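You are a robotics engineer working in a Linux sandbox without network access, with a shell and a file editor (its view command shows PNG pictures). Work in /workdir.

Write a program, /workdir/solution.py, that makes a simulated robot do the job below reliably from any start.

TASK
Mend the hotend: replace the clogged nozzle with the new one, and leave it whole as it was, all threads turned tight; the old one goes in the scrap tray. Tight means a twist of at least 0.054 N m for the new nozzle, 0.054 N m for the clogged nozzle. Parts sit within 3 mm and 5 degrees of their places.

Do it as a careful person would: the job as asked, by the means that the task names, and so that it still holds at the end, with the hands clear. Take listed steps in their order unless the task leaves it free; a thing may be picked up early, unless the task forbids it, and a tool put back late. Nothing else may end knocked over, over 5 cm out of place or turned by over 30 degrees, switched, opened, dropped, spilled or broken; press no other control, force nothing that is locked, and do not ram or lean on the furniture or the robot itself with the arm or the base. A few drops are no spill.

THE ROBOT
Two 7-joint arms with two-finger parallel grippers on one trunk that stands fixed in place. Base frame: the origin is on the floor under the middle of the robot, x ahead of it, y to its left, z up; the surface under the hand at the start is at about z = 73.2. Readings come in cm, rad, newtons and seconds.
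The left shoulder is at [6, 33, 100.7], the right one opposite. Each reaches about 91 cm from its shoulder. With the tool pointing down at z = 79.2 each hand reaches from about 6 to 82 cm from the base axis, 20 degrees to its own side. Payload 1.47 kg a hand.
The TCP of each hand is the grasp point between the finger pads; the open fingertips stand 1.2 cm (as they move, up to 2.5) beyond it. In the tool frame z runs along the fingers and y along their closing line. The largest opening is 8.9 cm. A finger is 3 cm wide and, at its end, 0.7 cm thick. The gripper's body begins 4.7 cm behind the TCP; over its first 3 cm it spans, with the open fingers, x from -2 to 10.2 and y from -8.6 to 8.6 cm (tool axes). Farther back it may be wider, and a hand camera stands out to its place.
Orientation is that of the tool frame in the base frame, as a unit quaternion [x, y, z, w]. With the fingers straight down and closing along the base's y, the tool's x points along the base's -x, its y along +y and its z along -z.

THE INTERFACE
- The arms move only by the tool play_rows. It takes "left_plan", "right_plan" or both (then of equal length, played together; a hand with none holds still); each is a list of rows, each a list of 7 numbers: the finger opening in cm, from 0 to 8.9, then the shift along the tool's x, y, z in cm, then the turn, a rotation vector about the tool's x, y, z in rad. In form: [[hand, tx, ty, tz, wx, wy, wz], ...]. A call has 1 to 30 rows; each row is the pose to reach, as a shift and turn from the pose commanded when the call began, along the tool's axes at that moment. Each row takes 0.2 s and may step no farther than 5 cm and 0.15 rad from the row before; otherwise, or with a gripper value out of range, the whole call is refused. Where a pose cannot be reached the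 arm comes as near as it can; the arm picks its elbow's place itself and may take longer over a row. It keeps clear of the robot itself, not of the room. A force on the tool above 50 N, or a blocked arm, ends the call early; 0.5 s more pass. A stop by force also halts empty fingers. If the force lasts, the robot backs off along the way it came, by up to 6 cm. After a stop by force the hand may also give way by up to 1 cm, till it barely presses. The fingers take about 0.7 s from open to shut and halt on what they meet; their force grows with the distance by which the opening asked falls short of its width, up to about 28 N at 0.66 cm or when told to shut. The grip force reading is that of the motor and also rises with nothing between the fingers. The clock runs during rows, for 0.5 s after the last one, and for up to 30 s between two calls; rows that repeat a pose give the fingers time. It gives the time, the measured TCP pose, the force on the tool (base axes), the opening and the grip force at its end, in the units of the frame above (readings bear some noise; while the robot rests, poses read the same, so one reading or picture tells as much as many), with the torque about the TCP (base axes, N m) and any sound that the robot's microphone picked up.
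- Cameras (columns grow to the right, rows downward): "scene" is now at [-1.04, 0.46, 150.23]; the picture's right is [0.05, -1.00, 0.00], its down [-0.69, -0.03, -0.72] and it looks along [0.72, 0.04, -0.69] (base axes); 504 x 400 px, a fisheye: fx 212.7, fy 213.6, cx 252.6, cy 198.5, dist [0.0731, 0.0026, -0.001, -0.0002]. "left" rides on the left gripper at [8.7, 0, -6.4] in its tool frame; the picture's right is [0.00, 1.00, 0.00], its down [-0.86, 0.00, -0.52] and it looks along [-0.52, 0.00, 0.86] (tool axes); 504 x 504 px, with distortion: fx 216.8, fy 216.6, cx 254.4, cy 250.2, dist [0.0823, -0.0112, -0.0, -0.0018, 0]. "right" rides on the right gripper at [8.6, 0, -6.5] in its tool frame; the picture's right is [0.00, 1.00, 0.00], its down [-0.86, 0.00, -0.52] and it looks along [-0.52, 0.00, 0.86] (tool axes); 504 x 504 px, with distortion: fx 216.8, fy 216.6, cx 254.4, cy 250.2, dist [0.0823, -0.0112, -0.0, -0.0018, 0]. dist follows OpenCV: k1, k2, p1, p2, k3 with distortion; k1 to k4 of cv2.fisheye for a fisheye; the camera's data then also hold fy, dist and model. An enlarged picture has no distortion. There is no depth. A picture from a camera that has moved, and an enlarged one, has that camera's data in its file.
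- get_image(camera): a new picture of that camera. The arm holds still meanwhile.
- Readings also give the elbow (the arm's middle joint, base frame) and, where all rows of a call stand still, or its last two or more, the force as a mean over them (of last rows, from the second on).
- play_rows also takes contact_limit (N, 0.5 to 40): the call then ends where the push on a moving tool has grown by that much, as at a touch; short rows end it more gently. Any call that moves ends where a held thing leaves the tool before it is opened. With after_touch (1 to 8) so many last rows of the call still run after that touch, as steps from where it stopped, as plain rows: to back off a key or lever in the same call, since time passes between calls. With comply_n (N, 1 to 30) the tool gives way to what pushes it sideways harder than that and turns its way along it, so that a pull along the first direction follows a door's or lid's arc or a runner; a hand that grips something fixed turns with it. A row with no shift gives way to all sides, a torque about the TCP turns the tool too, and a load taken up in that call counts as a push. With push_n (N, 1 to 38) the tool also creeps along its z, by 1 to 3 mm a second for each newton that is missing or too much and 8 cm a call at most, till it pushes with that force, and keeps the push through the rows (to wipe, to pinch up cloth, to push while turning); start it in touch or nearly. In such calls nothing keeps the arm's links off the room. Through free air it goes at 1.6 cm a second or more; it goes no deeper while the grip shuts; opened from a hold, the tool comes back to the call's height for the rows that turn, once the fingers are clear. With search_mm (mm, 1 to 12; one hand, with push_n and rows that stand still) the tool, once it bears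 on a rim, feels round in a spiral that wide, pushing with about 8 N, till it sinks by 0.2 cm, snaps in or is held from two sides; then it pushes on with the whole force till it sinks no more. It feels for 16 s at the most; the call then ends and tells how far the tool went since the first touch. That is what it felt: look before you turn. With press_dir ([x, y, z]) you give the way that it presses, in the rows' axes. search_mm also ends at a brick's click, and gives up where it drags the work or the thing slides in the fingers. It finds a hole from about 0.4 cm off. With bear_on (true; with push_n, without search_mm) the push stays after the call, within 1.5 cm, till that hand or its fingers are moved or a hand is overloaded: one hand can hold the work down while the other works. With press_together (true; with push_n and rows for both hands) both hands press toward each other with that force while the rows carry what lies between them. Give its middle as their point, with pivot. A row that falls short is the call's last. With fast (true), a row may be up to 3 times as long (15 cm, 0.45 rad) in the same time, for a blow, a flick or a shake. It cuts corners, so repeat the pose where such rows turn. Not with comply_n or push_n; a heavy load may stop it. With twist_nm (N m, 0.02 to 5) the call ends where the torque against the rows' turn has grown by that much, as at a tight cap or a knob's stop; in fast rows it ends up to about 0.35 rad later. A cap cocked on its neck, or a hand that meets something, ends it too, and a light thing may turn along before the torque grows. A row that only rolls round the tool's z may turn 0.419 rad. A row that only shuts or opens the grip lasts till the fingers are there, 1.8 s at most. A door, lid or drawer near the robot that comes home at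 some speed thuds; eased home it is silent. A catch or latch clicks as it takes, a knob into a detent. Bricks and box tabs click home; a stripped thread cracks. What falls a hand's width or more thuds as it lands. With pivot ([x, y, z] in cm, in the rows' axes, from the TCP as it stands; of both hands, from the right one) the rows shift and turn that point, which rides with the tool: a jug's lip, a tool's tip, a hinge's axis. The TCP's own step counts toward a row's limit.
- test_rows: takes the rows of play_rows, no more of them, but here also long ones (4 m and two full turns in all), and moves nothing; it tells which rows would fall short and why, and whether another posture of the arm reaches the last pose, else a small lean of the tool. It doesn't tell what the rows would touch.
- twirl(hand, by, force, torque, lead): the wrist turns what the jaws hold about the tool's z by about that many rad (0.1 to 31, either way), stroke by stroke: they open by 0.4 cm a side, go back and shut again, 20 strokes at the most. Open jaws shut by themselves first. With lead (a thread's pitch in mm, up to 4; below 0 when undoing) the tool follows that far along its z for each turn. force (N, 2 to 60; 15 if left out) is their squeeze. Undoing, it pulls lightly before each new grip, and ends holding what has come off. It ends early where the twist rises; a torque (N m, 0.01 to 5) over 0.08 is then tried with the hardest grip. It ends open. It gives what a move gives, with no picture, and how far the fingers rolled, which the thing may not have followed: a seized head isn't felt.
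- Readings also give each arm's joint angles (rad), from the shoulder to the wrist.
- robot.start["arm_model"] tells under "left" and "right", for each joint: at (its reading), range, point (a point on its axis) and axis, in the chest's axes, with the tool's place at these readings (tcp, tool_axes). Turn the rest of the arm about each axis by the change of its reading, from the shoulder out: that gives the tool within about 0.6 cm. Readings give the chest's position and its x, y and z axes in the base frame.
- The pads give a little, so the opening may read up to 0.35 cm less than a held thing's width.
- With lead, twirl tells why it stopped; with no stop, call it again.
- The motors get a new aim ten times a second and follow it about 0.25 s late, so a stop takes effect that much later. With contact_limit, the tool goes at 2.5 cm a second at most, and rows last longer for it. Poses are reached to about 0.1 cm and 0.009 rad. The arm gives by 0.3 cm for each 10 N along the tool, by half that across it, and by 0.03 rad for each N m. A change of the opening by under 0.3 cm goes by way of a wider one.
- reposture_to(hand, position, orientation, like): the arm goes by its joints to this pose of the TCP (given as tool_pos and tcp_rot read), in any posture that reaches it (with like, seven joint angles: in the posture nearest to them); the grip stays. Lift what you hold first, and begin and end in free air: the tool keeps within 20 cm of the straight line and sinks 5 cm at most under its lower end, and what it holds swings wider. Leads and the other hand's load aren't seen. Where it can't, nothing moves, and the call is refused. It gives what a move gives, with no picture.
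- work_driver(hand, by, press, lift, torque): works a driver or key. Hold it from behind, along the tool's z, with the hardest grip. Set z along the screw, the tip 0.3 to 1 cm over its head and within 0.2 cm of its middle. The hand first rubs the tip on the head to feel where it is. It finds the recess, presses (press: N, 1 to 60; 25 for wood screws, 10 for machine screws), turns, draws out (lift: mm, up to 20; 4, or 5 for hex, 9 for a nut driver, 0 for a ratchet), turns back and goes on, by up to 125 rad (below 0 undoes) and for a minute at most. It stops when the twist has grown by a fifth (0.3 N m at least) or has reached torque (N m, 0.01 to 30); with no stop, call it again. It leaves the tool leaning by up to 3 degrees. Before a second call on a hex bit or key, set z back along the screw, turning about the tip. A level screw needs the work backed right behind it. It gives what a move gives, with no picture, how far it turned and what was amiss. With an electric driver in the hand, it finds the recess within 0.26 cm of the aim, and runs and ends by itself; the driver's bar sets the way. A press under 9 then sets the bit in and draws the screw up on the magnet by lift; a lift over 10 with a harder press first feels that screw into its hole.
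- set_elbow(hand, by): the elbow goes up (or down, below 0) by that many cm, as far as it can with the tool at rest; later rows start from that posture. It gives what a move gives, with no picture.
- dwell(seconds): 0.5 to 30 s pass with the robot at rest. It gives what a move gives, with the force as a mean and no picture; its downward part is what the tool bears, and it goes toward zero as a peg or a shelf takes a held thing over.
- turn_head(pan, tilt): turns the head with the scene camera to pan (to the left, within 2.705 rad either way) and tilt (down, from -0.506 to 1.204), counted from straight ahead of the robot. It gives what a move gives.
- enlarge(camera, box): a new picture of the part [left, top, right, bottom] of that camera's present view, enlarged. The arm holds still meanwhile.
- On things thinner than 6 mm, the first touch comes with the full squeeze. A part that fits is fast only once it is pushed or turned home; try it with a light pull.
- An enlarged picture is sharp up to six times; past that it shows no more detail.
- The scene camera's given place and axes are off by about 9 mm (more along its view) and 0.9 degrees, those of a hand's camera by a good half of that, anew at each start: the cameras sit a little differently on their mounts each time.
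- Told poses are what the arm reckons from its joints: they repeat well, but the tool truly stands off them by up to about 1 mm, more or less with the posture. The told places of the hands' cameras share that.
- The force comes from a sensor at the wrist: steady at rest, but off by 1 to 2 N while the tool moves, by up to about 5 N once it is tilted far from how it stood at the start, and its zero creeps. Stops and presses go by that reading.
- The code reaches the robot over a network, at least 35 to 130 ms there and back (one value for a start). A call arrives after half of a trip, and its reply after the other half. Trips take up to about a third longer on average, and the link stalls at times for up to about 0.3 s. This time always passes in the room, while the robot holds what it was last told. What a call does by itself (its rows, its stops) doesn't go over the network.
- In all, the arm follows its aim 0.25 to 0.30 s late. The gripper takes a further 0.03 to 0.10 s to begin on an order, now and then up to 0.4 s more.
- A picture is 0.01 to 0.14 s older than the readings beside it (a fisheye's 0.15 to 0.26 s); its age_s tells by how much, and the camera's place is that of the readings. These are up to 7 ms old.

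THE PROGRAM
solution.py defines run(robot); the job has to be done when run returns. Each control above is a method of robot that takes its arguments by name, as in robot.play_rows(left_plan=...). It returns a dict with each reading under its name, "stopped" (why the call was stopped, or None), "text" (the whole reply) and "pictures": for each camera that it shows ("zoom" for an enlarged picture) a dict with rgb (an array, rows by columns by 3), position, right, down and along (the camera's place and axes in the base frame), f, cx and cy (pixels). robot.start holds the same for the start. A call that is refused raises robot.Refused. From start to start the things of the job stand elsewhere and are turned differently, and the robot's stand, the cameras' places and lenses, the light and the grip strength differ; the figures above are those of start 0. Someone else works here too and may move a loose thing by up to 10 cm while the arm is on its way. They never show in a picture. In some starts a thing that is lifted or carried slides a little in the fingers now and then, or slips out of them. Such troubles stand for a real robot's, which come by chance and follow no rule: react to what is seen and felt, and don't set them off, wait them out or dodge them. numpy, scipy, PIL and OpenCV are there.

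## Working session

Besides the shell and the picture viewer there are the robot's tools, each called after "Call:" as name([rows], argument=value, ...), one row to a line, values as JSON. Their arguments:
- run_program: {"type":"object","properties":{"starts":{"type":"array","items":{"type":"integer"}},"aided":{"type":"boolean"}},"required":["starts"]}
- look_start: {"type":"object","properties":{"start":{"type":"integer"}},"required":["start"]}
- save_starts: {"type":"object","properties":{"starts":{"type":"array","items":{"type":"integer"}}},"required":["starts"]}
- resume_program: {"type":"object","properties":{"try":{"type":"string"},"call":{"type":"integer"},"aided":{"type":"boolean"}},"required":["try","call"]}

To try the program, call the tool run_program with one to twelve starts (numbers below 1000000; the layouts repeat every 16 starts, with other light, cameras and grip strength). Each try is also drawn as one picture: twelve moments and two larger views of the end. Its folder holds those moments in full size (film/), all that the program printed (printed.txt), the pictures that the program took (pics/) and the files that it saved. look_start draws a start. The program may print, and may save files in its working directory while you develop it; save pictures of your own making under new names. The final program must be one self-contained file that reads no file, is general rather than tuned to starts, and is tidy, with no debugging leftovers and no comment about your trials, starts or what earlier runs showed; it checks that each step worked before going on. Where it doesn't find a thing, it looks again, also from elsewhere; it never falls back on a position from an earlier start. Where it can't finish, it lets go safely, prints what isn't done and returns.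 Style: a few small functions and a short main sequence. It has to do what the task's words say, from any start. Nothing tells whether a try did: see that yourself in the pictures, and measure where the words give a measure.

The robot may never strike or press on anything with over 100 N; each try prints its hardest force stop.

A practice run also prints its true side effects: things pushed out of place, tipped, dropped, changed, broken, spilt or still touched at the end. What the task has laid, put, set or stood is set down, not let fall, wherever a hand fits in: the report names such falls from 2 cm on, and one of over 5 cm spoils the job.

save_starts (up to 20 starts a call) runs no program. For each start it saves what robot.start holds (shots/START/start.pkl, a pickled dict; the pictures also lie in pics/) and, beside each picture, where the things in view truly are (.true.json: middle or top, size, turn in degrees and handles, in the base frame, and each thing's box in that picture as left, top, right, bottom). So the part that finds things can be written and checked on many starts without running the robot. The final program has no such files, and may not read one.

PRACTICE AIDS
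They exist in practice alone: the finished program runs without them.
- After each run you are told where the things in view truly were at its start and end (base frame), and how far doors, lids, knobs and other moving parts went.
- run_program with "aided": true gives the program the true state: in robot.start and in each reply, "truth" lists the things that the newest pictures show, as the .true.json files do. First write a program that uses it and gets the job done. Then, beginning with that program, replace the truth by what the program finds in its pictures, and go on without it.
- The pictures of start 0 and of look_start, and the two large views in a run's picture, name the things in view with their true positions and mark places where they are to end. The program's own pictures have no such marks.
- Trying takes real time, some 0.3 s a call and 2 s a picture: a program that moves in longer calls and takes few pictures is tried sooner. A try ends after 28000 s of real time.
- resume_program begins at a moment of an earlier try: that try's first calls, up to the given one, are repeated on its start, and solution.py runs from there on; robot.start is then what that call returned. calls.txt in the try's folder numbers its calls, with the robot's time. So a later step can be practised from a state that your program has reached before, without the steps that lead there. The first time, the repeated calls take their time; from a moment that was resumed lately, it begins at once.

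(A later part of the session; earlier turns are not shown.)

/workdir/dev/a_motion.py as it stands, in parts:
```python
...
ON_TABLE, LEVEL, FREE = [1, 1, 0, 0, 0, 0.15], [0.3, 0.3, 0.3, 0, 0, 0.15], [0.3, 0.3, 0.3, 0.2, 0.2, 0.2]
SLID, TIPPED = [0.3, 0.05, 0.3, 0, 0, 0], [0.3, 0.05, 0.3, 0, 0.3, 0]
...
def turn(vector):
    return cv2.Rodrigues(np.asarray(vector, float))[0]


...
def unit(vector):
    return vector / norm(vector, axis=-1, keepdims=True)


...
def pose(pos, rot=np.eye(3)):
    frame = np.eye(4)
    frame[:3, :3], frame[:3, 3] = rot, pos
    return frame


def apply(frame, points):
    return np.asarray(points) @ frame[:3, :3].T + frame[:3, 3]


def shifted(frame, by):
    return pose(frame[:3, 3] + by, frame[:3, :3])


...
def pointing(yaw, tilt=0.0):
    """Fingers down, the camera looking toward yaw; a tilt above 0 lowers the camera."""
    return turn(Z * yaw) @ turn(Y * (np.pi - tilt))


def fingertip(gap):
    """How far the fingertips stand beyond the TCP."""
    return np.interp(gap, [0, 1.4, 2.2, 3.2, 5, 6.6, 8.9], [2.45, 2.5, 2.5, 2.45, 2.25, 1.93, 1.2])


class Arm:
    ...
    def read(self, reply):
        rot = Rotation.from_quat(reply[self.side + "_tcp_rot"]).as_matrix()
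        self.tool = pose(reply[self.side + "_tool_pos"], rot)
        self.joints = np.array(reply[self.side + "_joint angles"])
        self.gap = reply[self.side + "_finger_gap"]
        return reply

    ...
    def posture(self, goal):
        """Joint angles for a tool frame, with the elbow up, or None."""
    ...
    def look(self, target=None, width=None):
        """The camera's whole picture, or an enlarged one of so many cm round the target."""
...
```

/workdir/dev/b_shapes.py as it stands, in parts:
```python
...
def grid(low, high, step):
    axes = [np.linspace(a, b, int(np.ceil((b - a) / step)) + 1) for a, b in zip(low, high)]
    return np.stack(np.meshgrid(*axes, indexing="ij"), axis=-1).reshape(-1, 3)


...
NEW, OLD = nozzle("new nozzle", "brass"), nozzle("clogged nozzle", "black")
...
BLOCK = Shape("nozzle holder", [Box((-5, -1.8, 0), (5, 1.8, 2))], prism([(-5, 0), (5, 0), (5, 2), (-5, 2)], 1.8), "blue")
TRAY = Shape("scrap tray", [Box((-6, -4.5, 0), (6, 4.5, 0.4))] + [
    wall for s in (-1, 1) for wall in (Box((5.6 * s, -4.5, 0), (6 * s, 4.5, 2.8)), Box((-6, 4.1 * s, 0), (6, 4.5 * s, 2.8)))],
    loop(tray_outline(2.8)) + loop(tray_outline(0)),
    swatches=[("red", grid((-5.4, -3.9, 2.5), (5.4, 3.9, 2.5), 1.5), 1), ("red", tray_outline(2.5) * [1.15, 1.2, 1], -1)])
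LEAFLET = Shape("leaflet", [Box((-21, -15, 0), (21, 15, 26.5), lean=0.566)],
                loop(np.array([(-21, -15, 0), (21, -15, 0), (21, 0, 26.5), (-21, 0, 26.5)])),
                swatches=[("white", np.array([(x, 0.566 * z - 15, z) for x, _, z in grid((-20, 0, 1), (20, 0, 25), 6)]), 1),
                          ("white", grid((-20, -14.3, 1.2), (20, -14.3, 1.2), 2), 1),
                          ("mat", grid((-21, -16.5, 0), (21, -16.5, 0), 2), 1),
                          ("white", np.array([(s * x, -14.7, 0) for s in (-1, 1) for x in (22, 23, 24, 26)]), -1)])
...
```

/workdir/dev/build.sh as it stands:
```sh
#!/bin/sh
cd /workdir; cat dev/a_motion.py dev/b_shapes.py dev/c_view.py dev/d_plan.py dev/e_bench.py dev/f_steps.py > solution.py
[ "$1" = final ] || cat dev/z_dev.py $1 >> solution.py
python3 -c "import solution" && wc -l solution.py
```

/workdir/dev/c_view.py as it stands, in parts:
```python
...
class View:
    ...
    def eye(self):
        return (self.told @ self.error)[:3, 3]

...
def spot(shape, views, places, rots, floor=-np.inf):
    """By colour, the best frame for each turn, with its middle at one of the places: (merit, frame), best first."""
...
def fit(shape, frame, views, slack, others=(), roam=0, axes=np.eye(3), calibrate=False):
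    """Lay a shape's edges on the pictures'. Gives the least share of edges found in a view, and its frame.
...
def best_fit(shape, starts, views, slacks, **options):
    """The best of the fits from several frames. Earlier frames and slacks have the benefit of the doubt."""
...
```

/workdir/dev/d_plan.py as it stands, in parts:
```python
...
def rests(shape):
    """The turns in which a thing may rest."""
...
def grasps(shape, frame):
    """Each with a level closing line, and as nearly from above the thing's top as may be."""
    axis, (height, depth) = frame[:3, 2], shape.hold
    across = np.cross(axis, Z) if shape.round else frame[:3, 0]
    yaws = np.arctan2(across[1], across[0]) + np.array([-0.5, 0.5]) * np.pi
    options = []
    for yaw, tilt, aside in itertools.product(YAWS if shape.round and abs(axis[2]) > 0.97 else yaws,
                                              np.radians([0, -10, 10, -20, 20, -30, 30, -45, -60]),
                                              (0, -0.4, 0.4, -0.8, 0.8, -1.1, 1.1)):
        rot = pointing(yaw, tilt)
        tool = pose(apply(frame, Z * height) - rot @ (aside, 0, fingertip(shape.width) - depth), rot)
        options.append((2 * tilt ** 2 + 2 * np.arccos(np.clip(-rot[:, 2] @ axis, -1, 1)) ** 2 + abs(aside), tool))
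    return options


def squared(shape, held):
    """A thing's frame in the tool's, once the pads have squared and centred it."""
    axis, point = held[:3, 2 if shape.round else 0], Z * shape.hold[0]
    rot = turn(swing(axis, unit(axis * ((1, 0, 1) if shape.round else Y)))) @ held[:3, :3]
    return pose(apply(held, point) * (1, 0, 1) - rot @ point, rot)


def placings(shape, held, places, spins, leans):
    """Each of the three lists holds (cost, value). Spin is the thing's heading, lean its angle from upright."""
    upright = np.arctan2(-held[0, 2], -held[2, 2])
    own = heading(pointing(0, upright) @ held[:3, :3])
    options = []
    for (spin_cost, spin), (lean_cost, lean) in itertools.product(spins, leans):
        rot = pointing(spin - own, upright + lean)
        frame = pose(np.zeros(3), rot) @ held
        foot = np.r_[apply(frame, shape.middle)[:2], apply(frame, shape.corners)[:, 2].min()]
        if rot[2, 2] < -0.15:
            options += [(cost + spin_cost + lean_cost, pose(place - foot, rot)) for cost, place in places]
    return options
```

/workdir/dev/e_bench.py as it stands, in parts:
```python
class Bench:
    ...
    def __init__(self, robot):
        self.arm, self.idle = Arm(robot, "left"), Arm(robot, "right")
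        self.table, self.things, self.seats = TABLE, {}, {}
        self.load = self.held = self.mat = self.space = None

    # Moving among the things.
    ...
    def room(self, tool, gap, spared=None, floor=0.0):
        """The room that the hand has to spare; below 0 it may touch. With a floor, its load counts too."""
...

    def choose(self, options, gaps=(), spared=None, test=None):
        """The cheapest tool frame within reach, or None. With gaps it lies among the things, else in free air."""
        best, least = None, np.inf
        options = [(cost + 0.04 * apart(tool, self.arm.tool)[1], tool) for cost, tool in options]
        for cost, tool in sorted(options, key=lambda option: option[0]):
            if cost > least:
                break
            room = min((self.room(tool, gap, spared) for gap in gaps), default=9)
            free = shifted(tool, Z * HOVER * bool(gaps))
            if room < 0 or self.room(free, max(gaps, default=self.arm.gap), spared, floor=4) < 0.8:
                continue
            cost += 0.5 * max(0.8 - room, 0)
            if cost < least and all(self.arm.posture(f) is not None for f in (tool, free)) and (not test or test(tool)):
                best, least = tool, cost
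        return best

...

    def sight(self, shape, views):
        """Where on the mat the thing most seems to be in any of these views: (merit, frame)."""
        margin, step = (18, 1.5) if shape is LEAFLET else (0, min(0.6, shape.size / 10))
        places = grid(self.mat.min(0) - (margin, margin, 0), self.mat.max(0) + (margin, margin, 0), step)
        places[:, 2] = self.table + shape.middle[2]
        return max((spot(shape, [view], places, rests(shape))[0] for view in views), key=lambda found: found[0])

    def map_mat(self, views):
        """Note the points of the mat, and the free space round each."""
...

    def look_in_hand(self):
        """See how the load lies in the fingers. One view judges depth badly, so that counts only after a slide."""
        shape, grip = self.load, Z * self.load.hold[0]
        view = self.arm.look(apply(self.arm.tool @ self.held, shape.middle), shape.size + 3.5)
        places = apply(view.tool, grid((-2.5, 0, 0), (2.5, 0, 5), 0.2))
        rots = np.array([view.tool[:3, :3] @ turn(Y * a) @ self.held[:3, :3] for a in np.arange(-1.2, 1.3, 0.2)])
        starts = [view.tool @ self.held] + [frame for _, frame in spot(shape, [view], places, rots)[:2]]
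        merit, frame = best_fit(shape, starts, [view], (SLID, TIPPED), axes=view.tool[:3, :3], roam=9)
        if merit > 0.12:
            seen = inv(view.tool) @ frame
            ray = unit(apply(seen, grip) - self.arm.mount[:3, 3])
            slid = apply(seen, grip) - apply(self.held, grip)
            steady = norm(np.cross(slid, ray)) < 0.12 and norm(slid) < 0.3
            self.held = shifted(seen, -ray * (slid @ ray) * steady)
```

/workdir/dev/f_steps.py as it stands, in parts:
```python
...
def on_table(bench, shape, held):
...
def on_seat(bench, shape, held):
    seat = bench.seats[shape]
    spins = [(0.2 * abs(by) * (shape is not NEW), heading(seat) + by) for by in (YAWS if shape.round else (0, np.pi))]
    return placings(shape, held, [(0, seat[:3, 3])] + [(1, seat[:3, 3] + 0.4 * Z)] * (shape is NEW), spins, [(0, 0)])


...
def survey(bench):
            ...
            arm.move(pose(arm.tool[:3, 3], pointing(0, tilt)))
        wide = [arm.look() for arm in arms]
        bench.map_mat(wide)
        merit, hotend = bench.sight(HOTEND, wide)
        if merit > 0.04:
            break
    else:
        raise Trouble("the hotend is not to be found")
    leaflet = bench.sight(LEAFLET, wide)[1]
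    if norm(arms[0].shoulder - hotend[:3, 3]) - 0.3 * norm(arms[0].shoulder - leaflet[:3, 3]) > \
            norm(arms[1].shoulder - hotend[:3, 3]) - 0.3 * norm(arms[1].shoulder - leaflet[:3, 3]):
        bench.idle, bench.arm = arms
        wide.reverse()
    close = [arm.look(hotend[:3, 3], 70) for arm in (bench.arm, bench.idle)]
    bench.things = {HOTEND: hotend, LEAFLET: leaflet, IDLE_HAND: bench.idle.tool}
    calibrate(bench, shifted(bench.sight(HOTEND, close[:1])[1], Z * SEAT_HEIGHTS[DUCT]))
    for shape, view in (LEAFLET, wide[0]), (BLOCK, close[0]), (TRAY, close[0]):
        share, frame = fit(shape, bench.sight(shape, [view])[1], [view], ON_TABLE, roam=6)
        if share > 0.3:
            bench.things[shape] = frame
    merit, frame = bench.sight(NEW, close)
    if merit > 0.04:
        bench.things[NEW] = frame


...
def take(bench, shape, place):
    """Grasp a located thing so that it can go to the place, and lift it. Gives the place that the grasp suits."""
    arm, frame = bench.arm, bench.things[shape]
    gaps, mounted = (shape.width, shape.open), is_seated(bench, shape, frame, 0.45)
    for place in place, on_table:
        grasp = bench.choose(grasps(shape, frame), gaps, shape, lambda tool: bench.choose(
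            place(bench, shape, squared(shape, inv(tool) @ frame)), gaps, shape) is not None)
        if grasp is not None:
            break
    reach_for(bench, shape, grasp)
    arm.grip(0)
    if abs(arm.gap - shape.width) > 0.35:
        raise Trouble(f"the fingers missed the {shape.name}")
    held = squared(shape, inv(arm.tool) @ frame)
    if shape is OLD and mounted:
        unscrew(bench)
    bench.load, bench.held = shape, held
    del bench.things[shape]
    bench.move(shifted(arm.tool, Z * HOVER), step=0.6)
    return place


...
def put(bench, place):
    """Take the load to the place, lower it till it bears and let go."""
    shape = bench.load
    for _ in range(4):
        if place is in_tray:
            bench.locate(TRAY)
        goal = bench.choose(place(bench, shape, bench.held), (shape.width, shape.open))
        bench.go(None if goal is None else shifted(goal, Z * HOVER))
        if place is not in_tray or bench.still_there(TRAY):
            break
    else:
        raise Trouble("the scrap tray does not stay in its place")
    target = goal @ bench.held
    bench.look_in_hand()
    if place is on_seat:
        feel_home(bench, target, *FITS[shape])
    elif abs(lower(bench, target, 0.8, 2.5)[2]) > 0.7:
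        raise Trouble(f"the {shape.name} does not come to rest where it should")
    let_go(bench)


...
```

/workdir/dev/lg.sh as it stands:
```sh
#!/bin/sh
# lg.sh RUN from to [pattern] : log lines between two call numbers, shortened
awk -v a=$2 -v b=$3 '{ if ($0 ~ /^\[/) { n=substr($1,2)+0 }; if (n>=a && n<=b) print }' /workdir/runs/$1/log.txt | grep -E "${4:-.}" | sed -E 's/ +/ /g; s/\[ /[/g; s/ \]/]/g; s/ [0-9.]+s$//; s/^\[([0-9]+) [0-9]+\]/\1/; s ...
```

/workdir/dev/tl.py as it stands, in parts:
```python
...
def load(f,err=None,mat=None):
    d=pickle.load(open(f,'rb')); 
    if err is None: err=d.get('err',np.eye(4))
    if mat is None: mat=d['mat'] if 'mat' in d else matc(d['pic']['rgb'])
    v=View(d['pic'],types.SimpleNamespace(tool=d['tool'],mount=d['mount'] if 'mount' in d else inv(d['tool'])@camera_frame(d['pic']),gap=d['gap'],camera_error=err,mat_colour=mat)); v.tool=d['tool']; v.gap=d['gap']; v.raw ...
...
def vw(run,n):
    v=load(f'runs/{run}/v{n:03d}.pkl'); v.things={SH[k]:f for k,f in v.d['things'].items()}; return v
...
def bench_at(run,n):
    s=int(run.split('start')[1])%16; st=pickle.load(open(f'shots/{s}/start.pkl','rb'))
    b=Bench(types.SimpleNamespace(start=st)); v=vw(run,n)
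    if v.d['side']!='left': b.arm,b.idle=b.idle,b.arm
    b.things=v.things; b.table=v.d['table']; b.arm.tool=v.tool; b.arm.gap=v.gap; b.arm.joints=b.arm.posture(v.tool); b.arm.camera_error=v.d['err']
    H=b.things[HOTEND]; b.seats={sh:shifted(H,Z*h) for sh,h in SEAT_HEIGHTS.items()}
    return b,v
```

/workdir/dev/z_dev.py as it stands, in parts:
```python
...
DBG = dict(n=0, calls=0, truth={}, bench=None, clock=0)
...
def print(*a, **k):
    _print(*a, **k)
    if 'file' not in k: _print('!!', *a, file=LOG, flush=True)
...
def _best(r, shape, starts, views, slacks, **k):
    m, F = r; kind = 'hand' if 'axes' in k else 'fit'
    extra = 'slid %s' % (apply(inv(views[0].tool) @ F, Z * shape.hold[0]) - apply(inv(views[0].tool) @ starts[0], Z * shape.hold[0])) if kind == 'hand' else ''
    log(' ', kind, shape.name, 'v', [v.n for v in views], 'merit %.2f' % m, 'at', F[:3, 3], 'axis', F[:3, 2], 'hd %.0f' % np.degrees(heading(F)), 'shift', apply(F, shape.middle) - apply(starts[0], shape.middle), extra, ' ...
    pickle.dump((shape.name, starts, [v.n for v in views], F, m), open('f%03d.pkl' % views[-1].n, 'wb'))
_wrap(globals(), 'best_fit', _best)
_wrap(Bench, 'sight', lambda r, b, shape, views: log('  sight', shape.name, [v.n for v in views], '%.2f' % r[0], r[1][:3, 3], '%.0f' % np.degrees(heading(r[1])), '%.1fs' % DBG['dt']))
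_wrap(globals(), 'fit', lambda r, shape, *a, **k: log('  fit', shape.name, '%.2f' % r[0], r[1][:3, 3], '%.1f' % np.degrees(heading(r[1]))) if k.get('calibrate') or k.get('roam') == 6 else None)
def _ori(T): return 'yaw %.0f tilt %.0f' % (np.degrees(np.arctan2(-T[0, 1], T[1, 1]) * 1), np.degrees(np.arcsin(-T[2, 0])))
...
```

```bash
cd /workdir; cat >> dev/tl.py <<'EOF'
def full_bench(run,n):
    b,v=bench_at(run,n); W=[vw(run,1),vw(run,2)]; t=b.table; b.table=73.2; b.map_mat(W); b.table=t; return b,v
def ori(T): return None if T is None else '%s yaw %.0f tilt %.0f' % (T[:3,3],np.degrees(np.arctan2(-T[0, 1], T[1, 1])), np.degrees(np.arcsin(-T[2, 0])))
EOF
cat > /tmp/t.py <<'EOF'
exec(open('dev/tl.py').read())
b,v=full_bench('021_start0',34); F=b.things[NEW]; gaps=(NEW.width,NEW.open)
print({s.name:np.round(f[:3,3],1) for s,f in b.things.items()})
g=b.choose(grasps(NEW,F),gaps,NEW,lambda tool:b.choose(on_seat(b,NEW,squared(NEW,inv(tool)@F)),gaps,NEW) is not None); print('seat grasp',ori(g))
g=b.choose(grasps(NEW,F),gaps,NEW,lambda tool:b.choose(on_table(b,NEW,squared(NEW,inv(tool)@F)),gaps,NEW) is not None); print('table grasp',ori(g))
held=squared(NEW,inv(g)@F); print(held)
print(ori(b.choose(on_seat(b,NEW,held),gaps,NEW)), ori(b.choose(on_table(b,NEW,held),gaps,NEW)))
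b.load,b.held=NEW,held; del b.things[NEW]; b.arm.tool=shifted(g,Z*6); b.arm.gap=1.4
print(ori(b.choose(on_seat(b,NEW,held),gaps)), ori(b.choose(on_table(b,NEW,held),gaps)))
for c,T in on_seat(b,NEW,held)[::2]: print(ori(T), '%.2f %.2f %.2f'%(b.room(T,1.4),b.room(T,3.2),b.room(shifted(T,Z*6),3.2,floor=4)), b.arm.posture(T) is not None, b.arm.posture(shifted(T,Z*6)) is not None)
EOF
python3 /tmp/t.py
```

```text
{'hotend': array([59. , -2.5, 73.2]), 'leaflet': array([ 65.8, -39. ,  73.2]), 'other hand': array([ 45., -21., 128.]), 'nozzle holder': array([39.9, -3.5, 73.2]), 'scrap tray': array([74.5, -1.5, 73.1]), 'new nozzle': array([46.1, -6.5, 73.9]), 'fan duct': array([42. ,  9. , 73.2]), 'heater cover': array([ 36. , -16.9,  73.2]), 'clogged nozzle': array([74. , -2.1, 74.3])}
seat grasp None
table grasp [47.946 -7.307 76.22 ] yaw -24 tilt -20
[[ 0.     0.342 -0.94   1.145]
 [ 1.    -0.     0.    -0.   ]
 [ 0.    -0.94  -0.342  2.858]
 [ 0.     0.     0.     1.   ]]
None [59.304 11.    76.203] yaw -0 tilt -20
None [59.304 11.    76.203] yaw -0 tilt -20
[58.997 -4.809 81.793] yaw 90 tilt 70 -0.13 -0.13 -0.32 False False
[59.59  -4.73  81.793] yaw 105 tilt 70 -0.13 -0.13 -0.52 False False
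[60.143 -4.5   81.793] yaw 120 tilt 70 -0.13 -0.13 1.01 False False
[60.618 -4.135 81.793] yaw 135 tilt 70 -0.13 -0.13 0.58 False False
[60.982 -3.66  81.793] yaw 150 tilt 70 -0.13 -0.13 0.86 False False
[61.21  -3.106 81.793] yaw 165 tilt 70 -0.13 -0.13 2.26 False False
[61.288 -2.512 81.793] yaw -180 tilt 70 -0.13 -0.13 2.32 False False
[61.209 -1.919 81.793] yaw -165 tilt 70 -0.13 -0.13 2.26 False False
[60.979 -1.366 81.793] yaw -150 tilt 70 -0.13 -0.13 2.26 False False
[60.614 -0.891 81.793] yaw -135 tilt 70 -0.13 -0.13 2.18 False False
[60.138 -0.527 81.793] yaw -120 tilt 70 -0.13 -0.13 2.38 True True
[59.585 -0.299 81.793] yaw -105 tilt 70 -0.13 -0.13 3.04 True True
[58.991 -0.221 81.793] yaw -90 tilt 70 -0.13 -0.13 3.65 True True
[58.397 -0.3   81.793] yaw -75 tilt 70 -0.13 -0.13 3.04 True True
[57.844 -0.53  81.793] yaw -60 tilt 70 -0.13 -0.13 2.38 True True
[57.37  -0.895 81.793] yaw -45 tilt 70 -0.13 -0.13 2.18 True True
[57.006 -1.371 81.793] yaw -30 tilt 70 -0.13 -0.13 2.26 False False
[56.777 -1.924 81.793] yaw -15 tilt 70 -0.13 -0.13 2.26 False True
[56.7   -2.518 81.793] yaw 0 tilt 70 -0.13 -0.13 2.32 True True
[56.779 -3.112 81.793] yaw 15 tilt 70 -0.13 -0.13 2.26 True True
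[57.009 -3.664 81.793] yaw 30 tilt 70 -0.13 -0.13 2.26 True True
[57.374 -4.139 81.793] yaw 45 tilt 70 -0.13 -0.13 0.76 True True
[57.849 -4.503 81.793] yaw 60 tilt 70 -0.13 -0.13 1.07 True True
[58.403 -4.732 81.793] yaw 75 tilt 70 -0.13 -0.13 -0.33 False False
```

```bash
cd /workdir; cat > /tmp/t.py <<'EOF'
exec(open('dev/tl.py').read())
b,v=full_bench('021_start0',34); F=b.things[NEW]; gaps=(NEW.width,NEW.open)
for c,T in grasps(NEW,F):
    r=min(b.room(T,g,NEW) for g in gaps)
    if r>-0.05:
        held=squared(NEW,inv(T)@F); S=on_seat(b,NEW,held)
        print('%.2f'%c,ori(T),'room %.2f %.2f'%(r,b.room(shifted(T,Z*6),3.2,NEW,floor=4)),b.arm.posture(T) is not None, b.arm.posture(shifted(T,Z*6)) is not None, 'seat', len(S), ori(b.choose(S,gaps,NEW)))
EOF
python3 /tmp/t.py
```

```text
4.93 [47.961 -7.314 76.076] yaw 156 tilt 0 room 1.84 2.59 True True seat 0 None
5.33 [48.325 -7.478 76.076] yaw 156 tilt 0 room 1.84 2.59 True True seat 0 None
5.33 [47.596 -7.15  76.076] yaw 156 tilt 0 room 1.50 2.59 True True seat 0 None
5.73 [48.69  -7.642 76.076] yaw 156 tilt 0 room 1.86 2.59 True True seat 0 None
5.73 [47.231 -6.987 76.076] yaw 156 tilt 0 room 1.11 2.60 True True seat 0 None
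6.03 [48.964 -7.764 76.076] yaw 156 tilt 0 room 1.62 2.59 True True seat 0 None
6.03 [46.957 -6.864 76.076] yaw 156 tilt 0 room 0.83 2.63 True True seat 0 None
6.15 [47.62  -7.161 76.043] yaw 156 tilt -10 room 1.58 2.61 True True seat 0 None
6.55 [47.979 -7.322 76.112] yaw 156 tilt -10 room 1.84 2.62 True True seat 0 None
6.95 [48.339 -7.484 76.182] yaw 156 tilt -10 room 1.85 2.63 True True seat 0 None
7.25 [48.608 -7.605 76.234] yaw 156 tilt -10 room 1.65 2.65 True True seat 0 None
3.96 [48.301 -7.467 76.043] yaw 156 tilt 10 room 1.65 2.60 True True seat 48 None
4.36 [47.942 -7.306 76.112] yaw 156 tilt 10 room 1.60 2.59 True True seat 48 None
4.76 [47.582 -7.144 76.182] yaw 156 tilt 10 room 1.21 2.62 True True seat 48 None
5.06 [47.313 -7.023 76.234] yaw 156 tilt 10 room 0.92 2.59 True True seat 48 None
8.42 [47.976 -7.321 76.22 ] yaw 156 tilt -20 room 1.85 2.62 True True seat 0 None
8.72 [48.233 -7.436 76.322] yaw 156 tilt -20 room 1.84 2.62 True True seat 0 None
4.03 [47.946 -7.307 76.22 ] yaw 156 tilt 20 room 1.17 2.56 True True seat 48 None
4.33 [47.688 -7.192 76.322] yaw 156 tilt 20 room 0.97 2.63 True True seat 48 None
10.12 [47.612 -7.158 76.188] yaw 156 tilt -30 room -0.05 2.64 True True seat 0 None
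10.42 [47.849 -7.264 76.338] yaw 156 tilt -30 room 1.73 2.65 True True seat 0 None
3.54 [48.309 -7.47  76.188] yaw 156 tilt 30 room -0.05 2.44 True True seat 48 [60.122 -0.555 82.592] yaw 60 tilt -60
3.84 [48.072 -7.364 76.338] yaw 156 tilt 30 room 0.37 2.56 True True seat 48 None
13.44 [47.283 -7.01  76.224] yaw 156 tilt -45 room 0.84 2.66 True True seat 0 None
4.93 [47.961 -7.314 76.076] yaw -24 tilt 0 room 1.84 2.59 True True seat 0 None
5.33 [47.596 -7.15  76.076] yaw -24 tilt 0 room 1.50 2.59 True True seat 0 None
5.33 [48.325 -7.478 76.076] yaw -24 tilt 0 room 1.84 2.59 True True seat 0 None
5.73 [47.231 -6.987 76.076] yaw -24 tilt 0 room 1.11 2.60 True True seat 0 None
5.73 [48.69  -7.642 76.076] yaw -24 tilt 0 room 1.86 2.59 True True seat 0 None
6.03 [46.957 -6.864 76.076] yaw -24 tilt 0 room 0.83 2.63 True True seat 0 None
6.03 [48.964 -7.764 76.076] yaw -24 tilt 0 room 1.62 2.59 True True seat 0 None
3.96 [48.301 -7.467 76.043] yaw -24 tilt -10 room 1.65 2.60 True True seat 48 None
4.36 [47.942 -7.306 76.112] yaw -24 tilt -10 room 1.60 2.59 True True seat 48 None
4.76 [47.582 -7.144 76.182] yaw -24 tilt -10 room 1.21 2.62 True True seat 48 None
5.06 [47.313 -7.023 76.234] yaw -24 tilt -10 room 0.92 2.59 True True seat 48 None
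6.15 [47.62  -7.161 76.043] yaw -24 tilt 10 room 1.58 2.61 True True seat 0 None
6.55 [47.979 -7.322 76.112] yaw -24 tilt 10 room 1.84 2.62 True True seat 0 None
6.95 [48.339 -7.484 76.182] yaw -24 tilt 10 room 1.85 2.63 True True seat 0 None
7.25 [48.608 -7.605 76.234] yaw -24 tilt 10 room 1.65 2.65 True True seat 0 None
4.03 [47.946 -7.307 76.22 ] yaw -24 tilt -20 room 1.17 2.56 True True seat 48 None
4.33 [47.688 -7.192 76.322] yaw -24 tilt -20 room 0.97 2.63 True True seat 48 None
8.42 [47.976 -7.321 76.22 ] yaw -24 tilt 20 room 1.08 2.62 True True seat 0 None
8.72 [48.233 -7.436 76.322] yaw -24 tilt 20 room 1.18 2.62 True True seat 0 None
3.54 [48.309 -7.47  76.188] yaw -24 tilt -30 room -0.05 2.54 True True seat 48 [56.808 -1.932 82.592] yaw -15 tilt 60
3.84 [48.072 -7.364 76.338] yaw -24 tilt -30 room 0.37 2.56 True True seat 48 None
10.12 [47.612 -7.158 76.188] yaw -24 tilt 30 room -0.05 2.64 True True seat 0 None
```

```bash
cd /workdir; cat > /tmp/t.py <<'EOF'
exec(open('dev/tl.py').read())
b,v=full_bench('021_start0',34); F=b.things[NEW]; gaps=(NEW.width,NEW.open)
def G(yaw,tilt,aside):
    rot=pointing(np.radians(yaw),np.radians(tilt)); return pose(apply(F, Z * 2.07) - rot @ (aside, 0, fingertip(1.4) - .35), rot)
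for yaw,tilt,aside in ((155.8,10,0),(155.8,10,.4),(155.8,10,.8),(155.8,10,-.4),(155.8,20,.8),(155.8,20,-.8)):
    T=G(yaw,tilt,aside); print(yaw,tilt,aside,'room %.2f'%b.room(T,1.4,NEW))
    held=squared(NEW,inv(T)@F); S=on_seat(b,NEW,held)
    print('   ',' '.join('%.0f:%.1f%s'%(np.degrees(np.arctan2(-T[0, 1], T[1, 1])),min(b.room(T,1.4,NEW),b.room(T,3.2,NEW)),'' if b.arm.posture(T) is None else '*') for c,T in S[::2]))
EOF
python3 /tmp/t.py
```

```text
155.8 10 0 room 1.65
    -90:-6.5 -75:-6.7 -60:-5.1 -45:-1.5 -30:-0.1 -15:-0.1 0:-0.1 15:-0.1 30:-0.1 45:-0.1 60:-0.1* 75:-0.1* 90:-0.1* 105:-0.1* 120:-0.1* 135:-0.1 150:-0.1 165:-0.1* -180:-0.1* -165:-0.1* -150:-0.1* -135:-0.1* -120:-4.4 -105:-6.5
155.8 10 0.4 room 1.60
    -90:-6.8 -75:-7.0 -60:-5.4 -45:-1.8 -30:-0.1 -15:-0.1 0:-0.1 15:-0.1 30:-0.1 45:-0.1 60:-0.1* 75:-0.1* 90:-0.1* 105:-0.1* 120:-0.1* 135:-0.1 150:-0.1 165:-0.1* -180:-0.1* -165:-0.1* -150:-0.1* -135:-0.1* -120:-4.7 -105:-6.8
155.8 10 0.8 room 1.21
    -90:-7.1 -75:-7.3 -60:-5.7 -45:-2.1 -30:-0.4 -15:-0.4 0:-0.4 15:-0.4 30:-0.4 45:-0.4 60:-0.4* 75:-0.4* 90:-0.4* 105:-0.4* 120:-0.4* 135:-0.4 150:-0.4 165:-0.4* -180:-0.4* -165:-0.4* -150:-0.4* -135:-0.4* -120:-5.0 -105:-7.1
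155.8 10 -0.4 room -0.07
    -90:-6.3 -75:-6.4 -60:-4.9 -45:-1.3 -30:-0.1 -15:-0.1 0:-0.1 15:-0.1 30:-0.1 45:-0.1 60:-0.1* 75:-0.1* 90:-0.1* 105:-0.1* 120:-0.1* 135:-0.1 150:-0.1 165:-0.1* -180:-0.1* -165:-0.1* -150:-0.1* -135:-0.1* -120:-4.2 -105:-6.3
155.8 20 0.8 room 1.17
    -90:-3.7 -75:-3.9 -60:-2.3 -45:-0.3 -30:-0.3 -15:-0.3 0:-0.3 15:-0.3 30:-0.3 45:-0.3 60:-0.3* 75:-0.3* 90:-0.3* 105:-0.3* 120:-0.3* 135:-0.3 150:-0.3 165:-0.3* -180:-0.3* -165:-0.3* -150:-0.3* -135:-0.3* -120:-1.7* -105:-3.7
155.8 20 -0.8 room -0.51
    -90:-2.3 -75:-2.5 -60:-1.0 -45:-0.0 -30:-0.0 -15:-0.0 0:-0.0 15:-0.0 30:-0.0 45:-0.0 60:-0.0* 75:-0.0* 90:-0.0* 105:-0.0* 120:-0.0* 135:-0.0* 150:-0.0 165:-0.0* -180:-0.0* -165:-0.0* -150:-0.0* -135:-0.0* -120:-0.3* -105:-2.4
```

```bash
cd /workdir; dev/lg.sh 021_start15 138 184 | cut -c1-170; for r in 3 9 11; do echo $r; dev/lg.sh 021_start$r 100 300 'lower' | cut -c1-100; done; grep -h "slid" runs/021_start*/log.txt | sed -E 's/.*hand (.*) v .*merit ([0-9.]+).*slid (\[[^]]*\]).*/\1 \2 \3/' | sort | awk '{printf "%s; ", $0}' | tr -s ' ' | cut -c1-2500
```

```text
142 fit COV v [39, 40] merit 0.86 at [36.04 -12.08 73.17]  hd -4 shift [0.02 -0. 0.05] err [0.04 0.02 0.01] 0
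142 reach COV [36.04 -12.08 76.57] yaw 150 tilt 0 room 2.06
145 fit COV v [41] merit 0.81 at [36.05 -12.08 73.17]  hd -5 shift [0.02 -0. 0.] err [0.05 0.02 0.01] 0
151 hand COV v [42] merit 0.77 at [58.84 2.5 85.98] axis [0.02 -0.01 1.] hd 0 shift [-0.11 0.03 0.24] slid [-0.1 0.02 -0.24] err [-0.24 -0.21 -0.09] 0
151 held [-0.1 0.02 1.56] pitch -0.8 err [-0.24 -0.21 -0.09] 0
156 lower COV aim [58.98 2.52] got [0.02 -0.04 2.18] F [0.1, 0.2, 0.5]
158 hand COV v [43] merit 0.76 at [58.98 2.53 82.24]  hd 0 shift [0. -0. 0.] slid [0. 0. -0.] err [-0.12 0.02 -0.13] 1
158 held [-0.1 0.02 1.57] pitch -0.8 err [-0.12 0.02 -0.13] 1
163 lower COV aim [58.98 2.6] got [-0.02 -0.03 2.1] F [-0.1, -0.1, -0.2]
165 hand COV v [44] merit 0.74 at [58.99 2.55 82.22] axis [-0. 0.01 1.] hd 0 shift [0. -0. 0.] slid [0. 0. -0.] err [-0.11 0.05 -0.15] 1
165 held [-0.1 0.02 1.57] pitch -0.8 err [-0.11 0.06 -0.15] 1
170 lower COV aim [58.88 2.46] got [-0.01 0.02 1.12] F [-0.5, 0.4, -0.1]
172 hand COV v [45] merit 0.76 at [58.9 2.47 81.19]  hd 0 shift [0. -0. 0.] slid [0. 0. -0.] err [-0.1 -0.03 -0.08] 1
172 held [-0.1 0.02 1.57] pitch -0.8 err [-0.1 -0.03 -0.08] 1
177 lower COV aim [58.84 2.52] got [0. -0.01 1.11] F [0.5, 0.4, -0.5]
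179 hand COV v [46] merit 0.74 at [58.86 2.46 81.18]  hd 0 shift [0. -0. 0.] slid [0. -0. -0.] err [-0.14 0.06 -0.19] 1
179 held [-0.1 0.02 1.57] pitch -0.8 err [-0.15 0.06 -0.19] 1
184 lower COV aim [58.88 2.54] got [0.02 -0.03 -0.03] F [1.6, -0.9, 0.0]
184 let go COV [58.9 2.52 79.7] yaw 155 tilt -1
3
120 lower NEW aim [72.46 -26.01] got [-0.05 -0. 1.17] F [0.0, -0.1, 0.4]
127 lower NEW aim [72.5 -25.99] got [0.03 0.05 1.17] F [-0.1, 0.1, 0.7]
134 lower NEW aim [72.48 -26.09] got [-0.04 -0.01 1.14] F [-0.7, -0.1, 0.7]
141 lower NEW aim [72.58 -26.05] got [0.02 0.04 1.17] F [0.0, -0.1, 0.4]
148 lower NEW aim [72.38 -25.91] got [-0.01 -0. 1.18] F [-0.4, 0.0, 0.4]
155 lower NEW aim [72.56 -26.19] got [0.02 0.04 1.16] F [-0.4, -0.1, 0.5]
162 lower NEW aim [72.26 -26.11] got [0.02 -0.03 1.18] F [-0.2, 0.1, 0.4]
169 lower NEW aim [72.56 -25.81] got [0.07 0.04 -0.08] F [-0.1, 0.4, 0.3]
203 lower COV aim [72.46 -26.01] got [0.03 -0.01 0.06] F [0.0, 0.3, 0.4]
228 lower DUCT aim [72.46 -26.01] got [0.01 -0. -0.] F [-0.5, 0.0, 0.6]
9
101 lower OLD aim [79.26 -1.96] got [0.04 0.02 0.06] F [0.2, 0.7, 0.0]
126 lower NEW aim [59.02 2.53] got [-0.02 0.03 0.08] F [-1.0, -0.1, -0.2]
161 lower COV aim [59.02 2.53] got [0.07 0.02 0.02] F [0.1, 0.0, -0.1]
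183 lower DUCT aim [59.02 2.53] got [-0. -0.02 -0.02] F [-4.3, 3.1, 12.1]
11
120 lower NEW aim [53.97 2.48] got [-0. -0.03 0.05] F [0.6, -0.1, 0.8]
154 lower COV aim [53.97 2.48] got [0.02 0.01 0.07] F [0.0, 0.6, -0.5]
179 lower DUCT aim [53.97 2.48] got [0.01 0.01 -0.01] F [-0.2, 0.8, 0.6]
clogged nozzle 0.15 [-0.14 -0.01 0.06]; clogged nozzle 0.16 [-0.07 -0. 0.05]; clogged nozzle 0.18 [-0.04 0.01 0.13]; clogged nozzle 0.18 [-0.11 -0.02 0.09]; clogged nozzle 0.18 [-0.15 0.01 0.08]; fan duct 0.27 [0.01 0. 0.01]; fan duct 0.31 [-0.03 0. 0.08]; fan duct 0.32 [-0. 0.01 0.03]; fan duct 0.33 [ 0. 0.02 -0.02]; fan duct 0.33 [-0.01 -0. -0. ]; fan duct 0.35 [0.09 0.02 0.1 ]; fan duct 0.38 [ 0.01 -0. -0.02]; fan duct 0.47 [-0.01 -0.02 0.05]; fan duct 0.48 [ 0.06 0.03 -0.11]; heater cover 0.54 [-0.12 -0. 0.08]; heater cover 0.62 [-0.1 0.02 -0.01]; heater cover 0.66 [-0.02 0.02 0.06]; heater cover 0.73 [-0.11 0.02 0.04]; heater cover 0.74 [ 0. 0. -0.]; heater cover 0.74 [ 0. -0. -0.]; heater cover 0.76 [ 0. 0. -0.]; heater cover 0.76 [ 0. 0. -0.]; heater cover 0.77 [-0.1 0.02 -0.24]; heater cover 0.78 [-0.08 0. 0.05]; heater cover 0.83 [-0.11 -0.01 0.01]; heater cover 0.84 [-0.06 -0.01 0.03]; heater cover 0.85 [-0.05 -0.02 0. ]; new nozzle 0.46 [-0.24 -0.02 0.17]; new nozzle 0.47 [-0.25 0. 0.17]; new nozzle 0.48 [-0.01 0. 0.01]; new nozzle 0.49 [-0.01 0. 0.01]; new nozzle 0.49 [-0.01 0. 0.01]; new nozzle 0.50 [-0. 0. 0.]; new nozzle 0.50 [-0.02 -0. 0.02]; new nozzle 0.51 [-0.01 -0. 0.01]; new nozzle 0.51 [-0.18 -0.01 0.11]; new nozzle 0.52 [-0.02 0. 0.02]; new nozzle 0.54 [-0.17 0.01 0.08]; 
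```

```bash
cd /workdir; python3 - <<'EOF'
p='dev/e_bench.py'; s=open(p).read()
s=s.replace("        self.load = self.held = self.mat = self.space = None\n","        self.load = self.grasped = self.held = self.mat = self.space = None\n")
old=s[s.index("    def look_in_hand("):]
new='''    def look_in_hand(self):
        """See how the load lies in the fingers. One view judges depth badly, so a slide is taken to be mostly upright."""
        shape, grip = self.load, Z * self.load.hold[0]
        view = self.arm.look(apply(self.arm.tool @ self.held, shape.middle), shape.size + 3.5)
        places = apply(view.tool, grid((-2.5, 0, 0), (2.5, 0, 5), 0.2))
        rots = np.array([view.tool[:3, :3] @ turn(Y * a) @ self.held[:3, :3] for a in np.arange(-1.2, 1.3, 0.2)])
        starts = [view.tool @ self.held] + [frame for _, frame in spot(shape, [view], places, rots)[:2]]
        merit, frame = best_fit(shape, starts, [view], (SLID, TIPPED), axes=view.tool[:3, :3], roam=9)
        if merit > 0.12:
            ray = unit(apply(frame, grip) - view.eye())
            slide, stiff = apply(frame, grip) - apply(view.tool @ self.grasped, grip), ray * (16, 16, 1)
            self.held = inv(view.tool) @ shifted(frame, -ray * (stiff @ slide) / (stiff @ ray + 1.5))
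'''
s=s.replace(old,new)
s=s.replace('''    def choose(self, options, gaps=(), spared=None, test=None):
        """The cheapest tool frame within reach, or None. With gaps it lies among the things, else in free air."""''','''    def choose(self, options, gaps=(), spared=None, test=None, squeeze=0.0):
        """The cheapest tool frame within reach, or None. With gaps it lies among the things, else in free air."""''')
s=s.replace("if room < 0 or self.room(free","if room < -squeeze or self.room(free")
s=s.replace("cost += 0.5 * max(0.8 - room, 0)","cost += 0.5 * max(0.8 - room, 0) + 30 * max(-room, 0)")
s=s.replace('''        """Where on the mat the thing most seems to be in any of these views: (merit, frame)."""''','''        """Where on the mat the thing most seems to be, in any one of these views or in all: (merit, frame)."""''')
s=s.replace("    def sight(self, shape, views):","    def sight(self, shape, views, together=False):")
s=s.replace("        return max((spot(shape, [view], places, rests(shape))[0] for view in views), key=lambda found: found[0])",
"        groups = [views] if together else [[view] for view in views]\n        return max((spot(shape, group, places, rests(shape))[0] for group in groups), key=lambda found: found[0])")
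open(p,'w').write(s)

p='dev/d_plan.py'; s=open(p).read()
s=s.replace("if rot[2, 2] < -0.15:","if rot[2, 2] < 0.1:")
s=s.replace("(0, -0.4, 0.4, -0.8, 0.8, -1.1, 1.1)):","(0, -0.4, 0.4, -0.7, 0.7, -0.9, 0.9, -1.1, 1.1)):")
open(p,'w').write(s)

p='dev/f_steps.py'; s=open(p).read()
s=s.replace("    leaflet = bench.sight(LEAFLET, wide)[1]\n","    leaflet = bench.sight(LEAFLET, wide, together=True)[1]\n")
s=s.replace('''    close = [arm.look(hotend''','''    leaflet = spot(LEAFLET, wide[:1], apply(leaflet, LEAFLET.middle + grid((-11, -3, 0), (11, 3, 0), 0.4)),
                   leaflet[:3, :3] @ np.array([turn(Z * by) for by in np.radians(np.arange(-10, 11))]))[0][1]
    close = [arm.look(hotend''')
s=s.replace('''    for shape, view in (LEAFLET, wide[0]), (BLOCK, close[0]), (TRAY, close[0]):
        share, frame = fit(shape, bench.sight(shape, [view])[1], [view], ON_TABLE, roam=6)
        if share > 0.3:
            bench.things[shape] = frame
''','''    bench.things[LEAFLET] = fit(LEAFLET, leaflet, wide[:1], ON_TABLE)[1]
    for shape in BLOCK, TRAY:
        share, frame = fit(shape, bench.sight(shape, close[:1])[1], close[:1], ON_TABLE, roam=6)
        if share > 0.3:
            bench.things[shape] = frame
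''')
s=s.replace('''    for place in place, on_table:
        grasp = bench.choose(grasps(shape, frame), gaps, shape, lambda tool: bench.choose(
            place(bench, shape, squared(shape, inv(tool) @ frame)), gaps, shape) is not None)
''','''    for squeeze, place in itertools.product((0, 0.25), (place, on_table)):
        grasp = bench.choose(grasps(shape, frame), gaps, shape, lambda tool: bench.choose(
            place(bench, shape, squared(shape, inv(tool) @ frame)), gaps, shape, squeeze=squeeze) is not None, squeeze)
''')
s=s.replace("    bench.load, bench.held = shape, held\n","    bench.load, bench.grasped, bench.held = shape, held, held\n")
s=s.replace("goal = bench.choose(place(bench, shape, bench.held), (shape.width, shape.open))","goal = bench.choose(place(bench, shape, bench.held), (shape.width, shape.open), squeeze=0.4)")
open(p,'w').write(s)
p='dev/z_dev.py'; s=open(p).read()
s=s.replace("lambda r, b, shape, views:","lambda r, b, shape, views, **k:").replace("or k.get('roam') == 6 else","or k.get('roam') == 6 or shape is LEAFLET else")
s=s.replace("apply(inv(views[0].tool) @ starts[0], Z * shape.hold[0]))","apply(DBG['bench'].grasped, Z * shape.hold[0]))")
open(p,'w').write(s)
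EOF
dev/build.sh; cat > /tmp/t.py <<'EOF'
exec(open('dev/tl.py').read())
b,v=full_bench('021_start0',34); F0=b.things[NEW]; gaps=(NEW.width,NEW.open)
for pos in ((47.7,-7.2),(59,12),(33,2),(68,-12),(78,10)):
  for yaw in range(0,360,60):
    F=pose([*pos,73.87],turn(Z*np.radians(yaw))@turn(X*np.pi/2))@pose(-Z*2); b.things[NEW]=F; t=time.time()
    g=b.choose(grasps(NEW,F),gaps,NEW,lambda tool:b.choose(on_seat(b,NEW,squared(NEW,inv(tool)@F)),gaps,NEW) is not None)
    print(pos,yaw,ori(g)[-18:] if g is not None else None, g is not None and '%.2f %s'%((inv(g)@F@[0,0,2.07,1])[0],ori(b.choose(on_seat(b,NEW,squared(NEW,inv(g)@F)),gaps,NEW))[-18:]),'%.1fs'%(time.time()-t))
EOF
python3 /tmp/t.py
```

```text
1048 solution.py
(47.7, -7.2) 0 .02] yaw 90 tilt 0 -0.70 9] yaw 60 tilt -90 2.7s
(47.7, -7.2) 60 2 ] yaw 150 tilt 0 -0.70 9] yaw 60 tilt -90 2.7s
(47.7, -7.2) 120 None False 1.6s
(47.7, -7.2) 180 8] yaw 90 tilt -45 -1.10 2] yaw -30 tilt 45 0.4s
(47.7, -7.2) 240 ] yaw 150 tilt -45 -1.10 2] yaw -30 tilt 45 0.4s
(47.7, -7.2) 300  yaw -150 tilt -45 -1.10 2] yaw -30 tilt 45 0.4s
(59, 12) 0 .02] yaw 90 tilt 0 -0.70 9] yaw 60 tilt -90 2.2s
(59, 12) 60 2 ] yaw 150 tilt 0 -0.70 9] yaw 60 tilt -90 2.4s
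(59, 12) 120 8] yaw 30 tilt -45 -1.10 2] yaw -30 tilt 45 0.4s
(59, 12) 180 8] yaw 90 tilt -45 -1.10 2] yaw -30 tilt 45 0.4s
(59, 12) 240 ] yaw 150 tilt -45 -1.10 2] yaw -30 tilt 45 0.4s
(59, 12) 300  yaw -150 tilt -45 -1.10 2] yaw -30 tilt 45 0.4s
(33, 2) 0 ] yaw -90 tilt -45 -1.10 2] yaw -30 tilt 45 0.4s
(33, 2) 60 2 ] yaw 150 tilt 0 -0.70 9] yaw 60 tilt -90 2.4s
(33, 2) 120  ] yaw -150 tilt 0 -0.70 9] yaw 60 tilt -90 2.2s
(33, 2) 180 8] yaw 90 tilt -45 -1.10 2] yaw -30 tilt 45 0.6s
(33, 2) 240 ] yaw 150 tilt -45 -1.10 2] yaw -30 tilt 45 0.4s
(33, 2) 300  yaw -150 tilt -45 -1.10 2] yaw -30 tilt 45 0.4s
(68, -12) 0 None False 0.8s
(68, -12) 60 None False 0.8s
(68, -12) 120 None False 0.9s
(68, -12) 180 None False 1.4s
(68, -12) 240 None False 1.1s
(68, -12) 300 None False 0.9s
(78, 10) 0 None False 0.9s
(78, 10) 60 None False 0.8s
(78, 10) 120 None False 0.8s
(78, 10) 180 None False 0.9s
(78, 10) 240 ] yaw 150 tilt -45 -1.10 2] yaw -30 tilt 45 0.4s
(78, 10) 300 None False 1.6s
```

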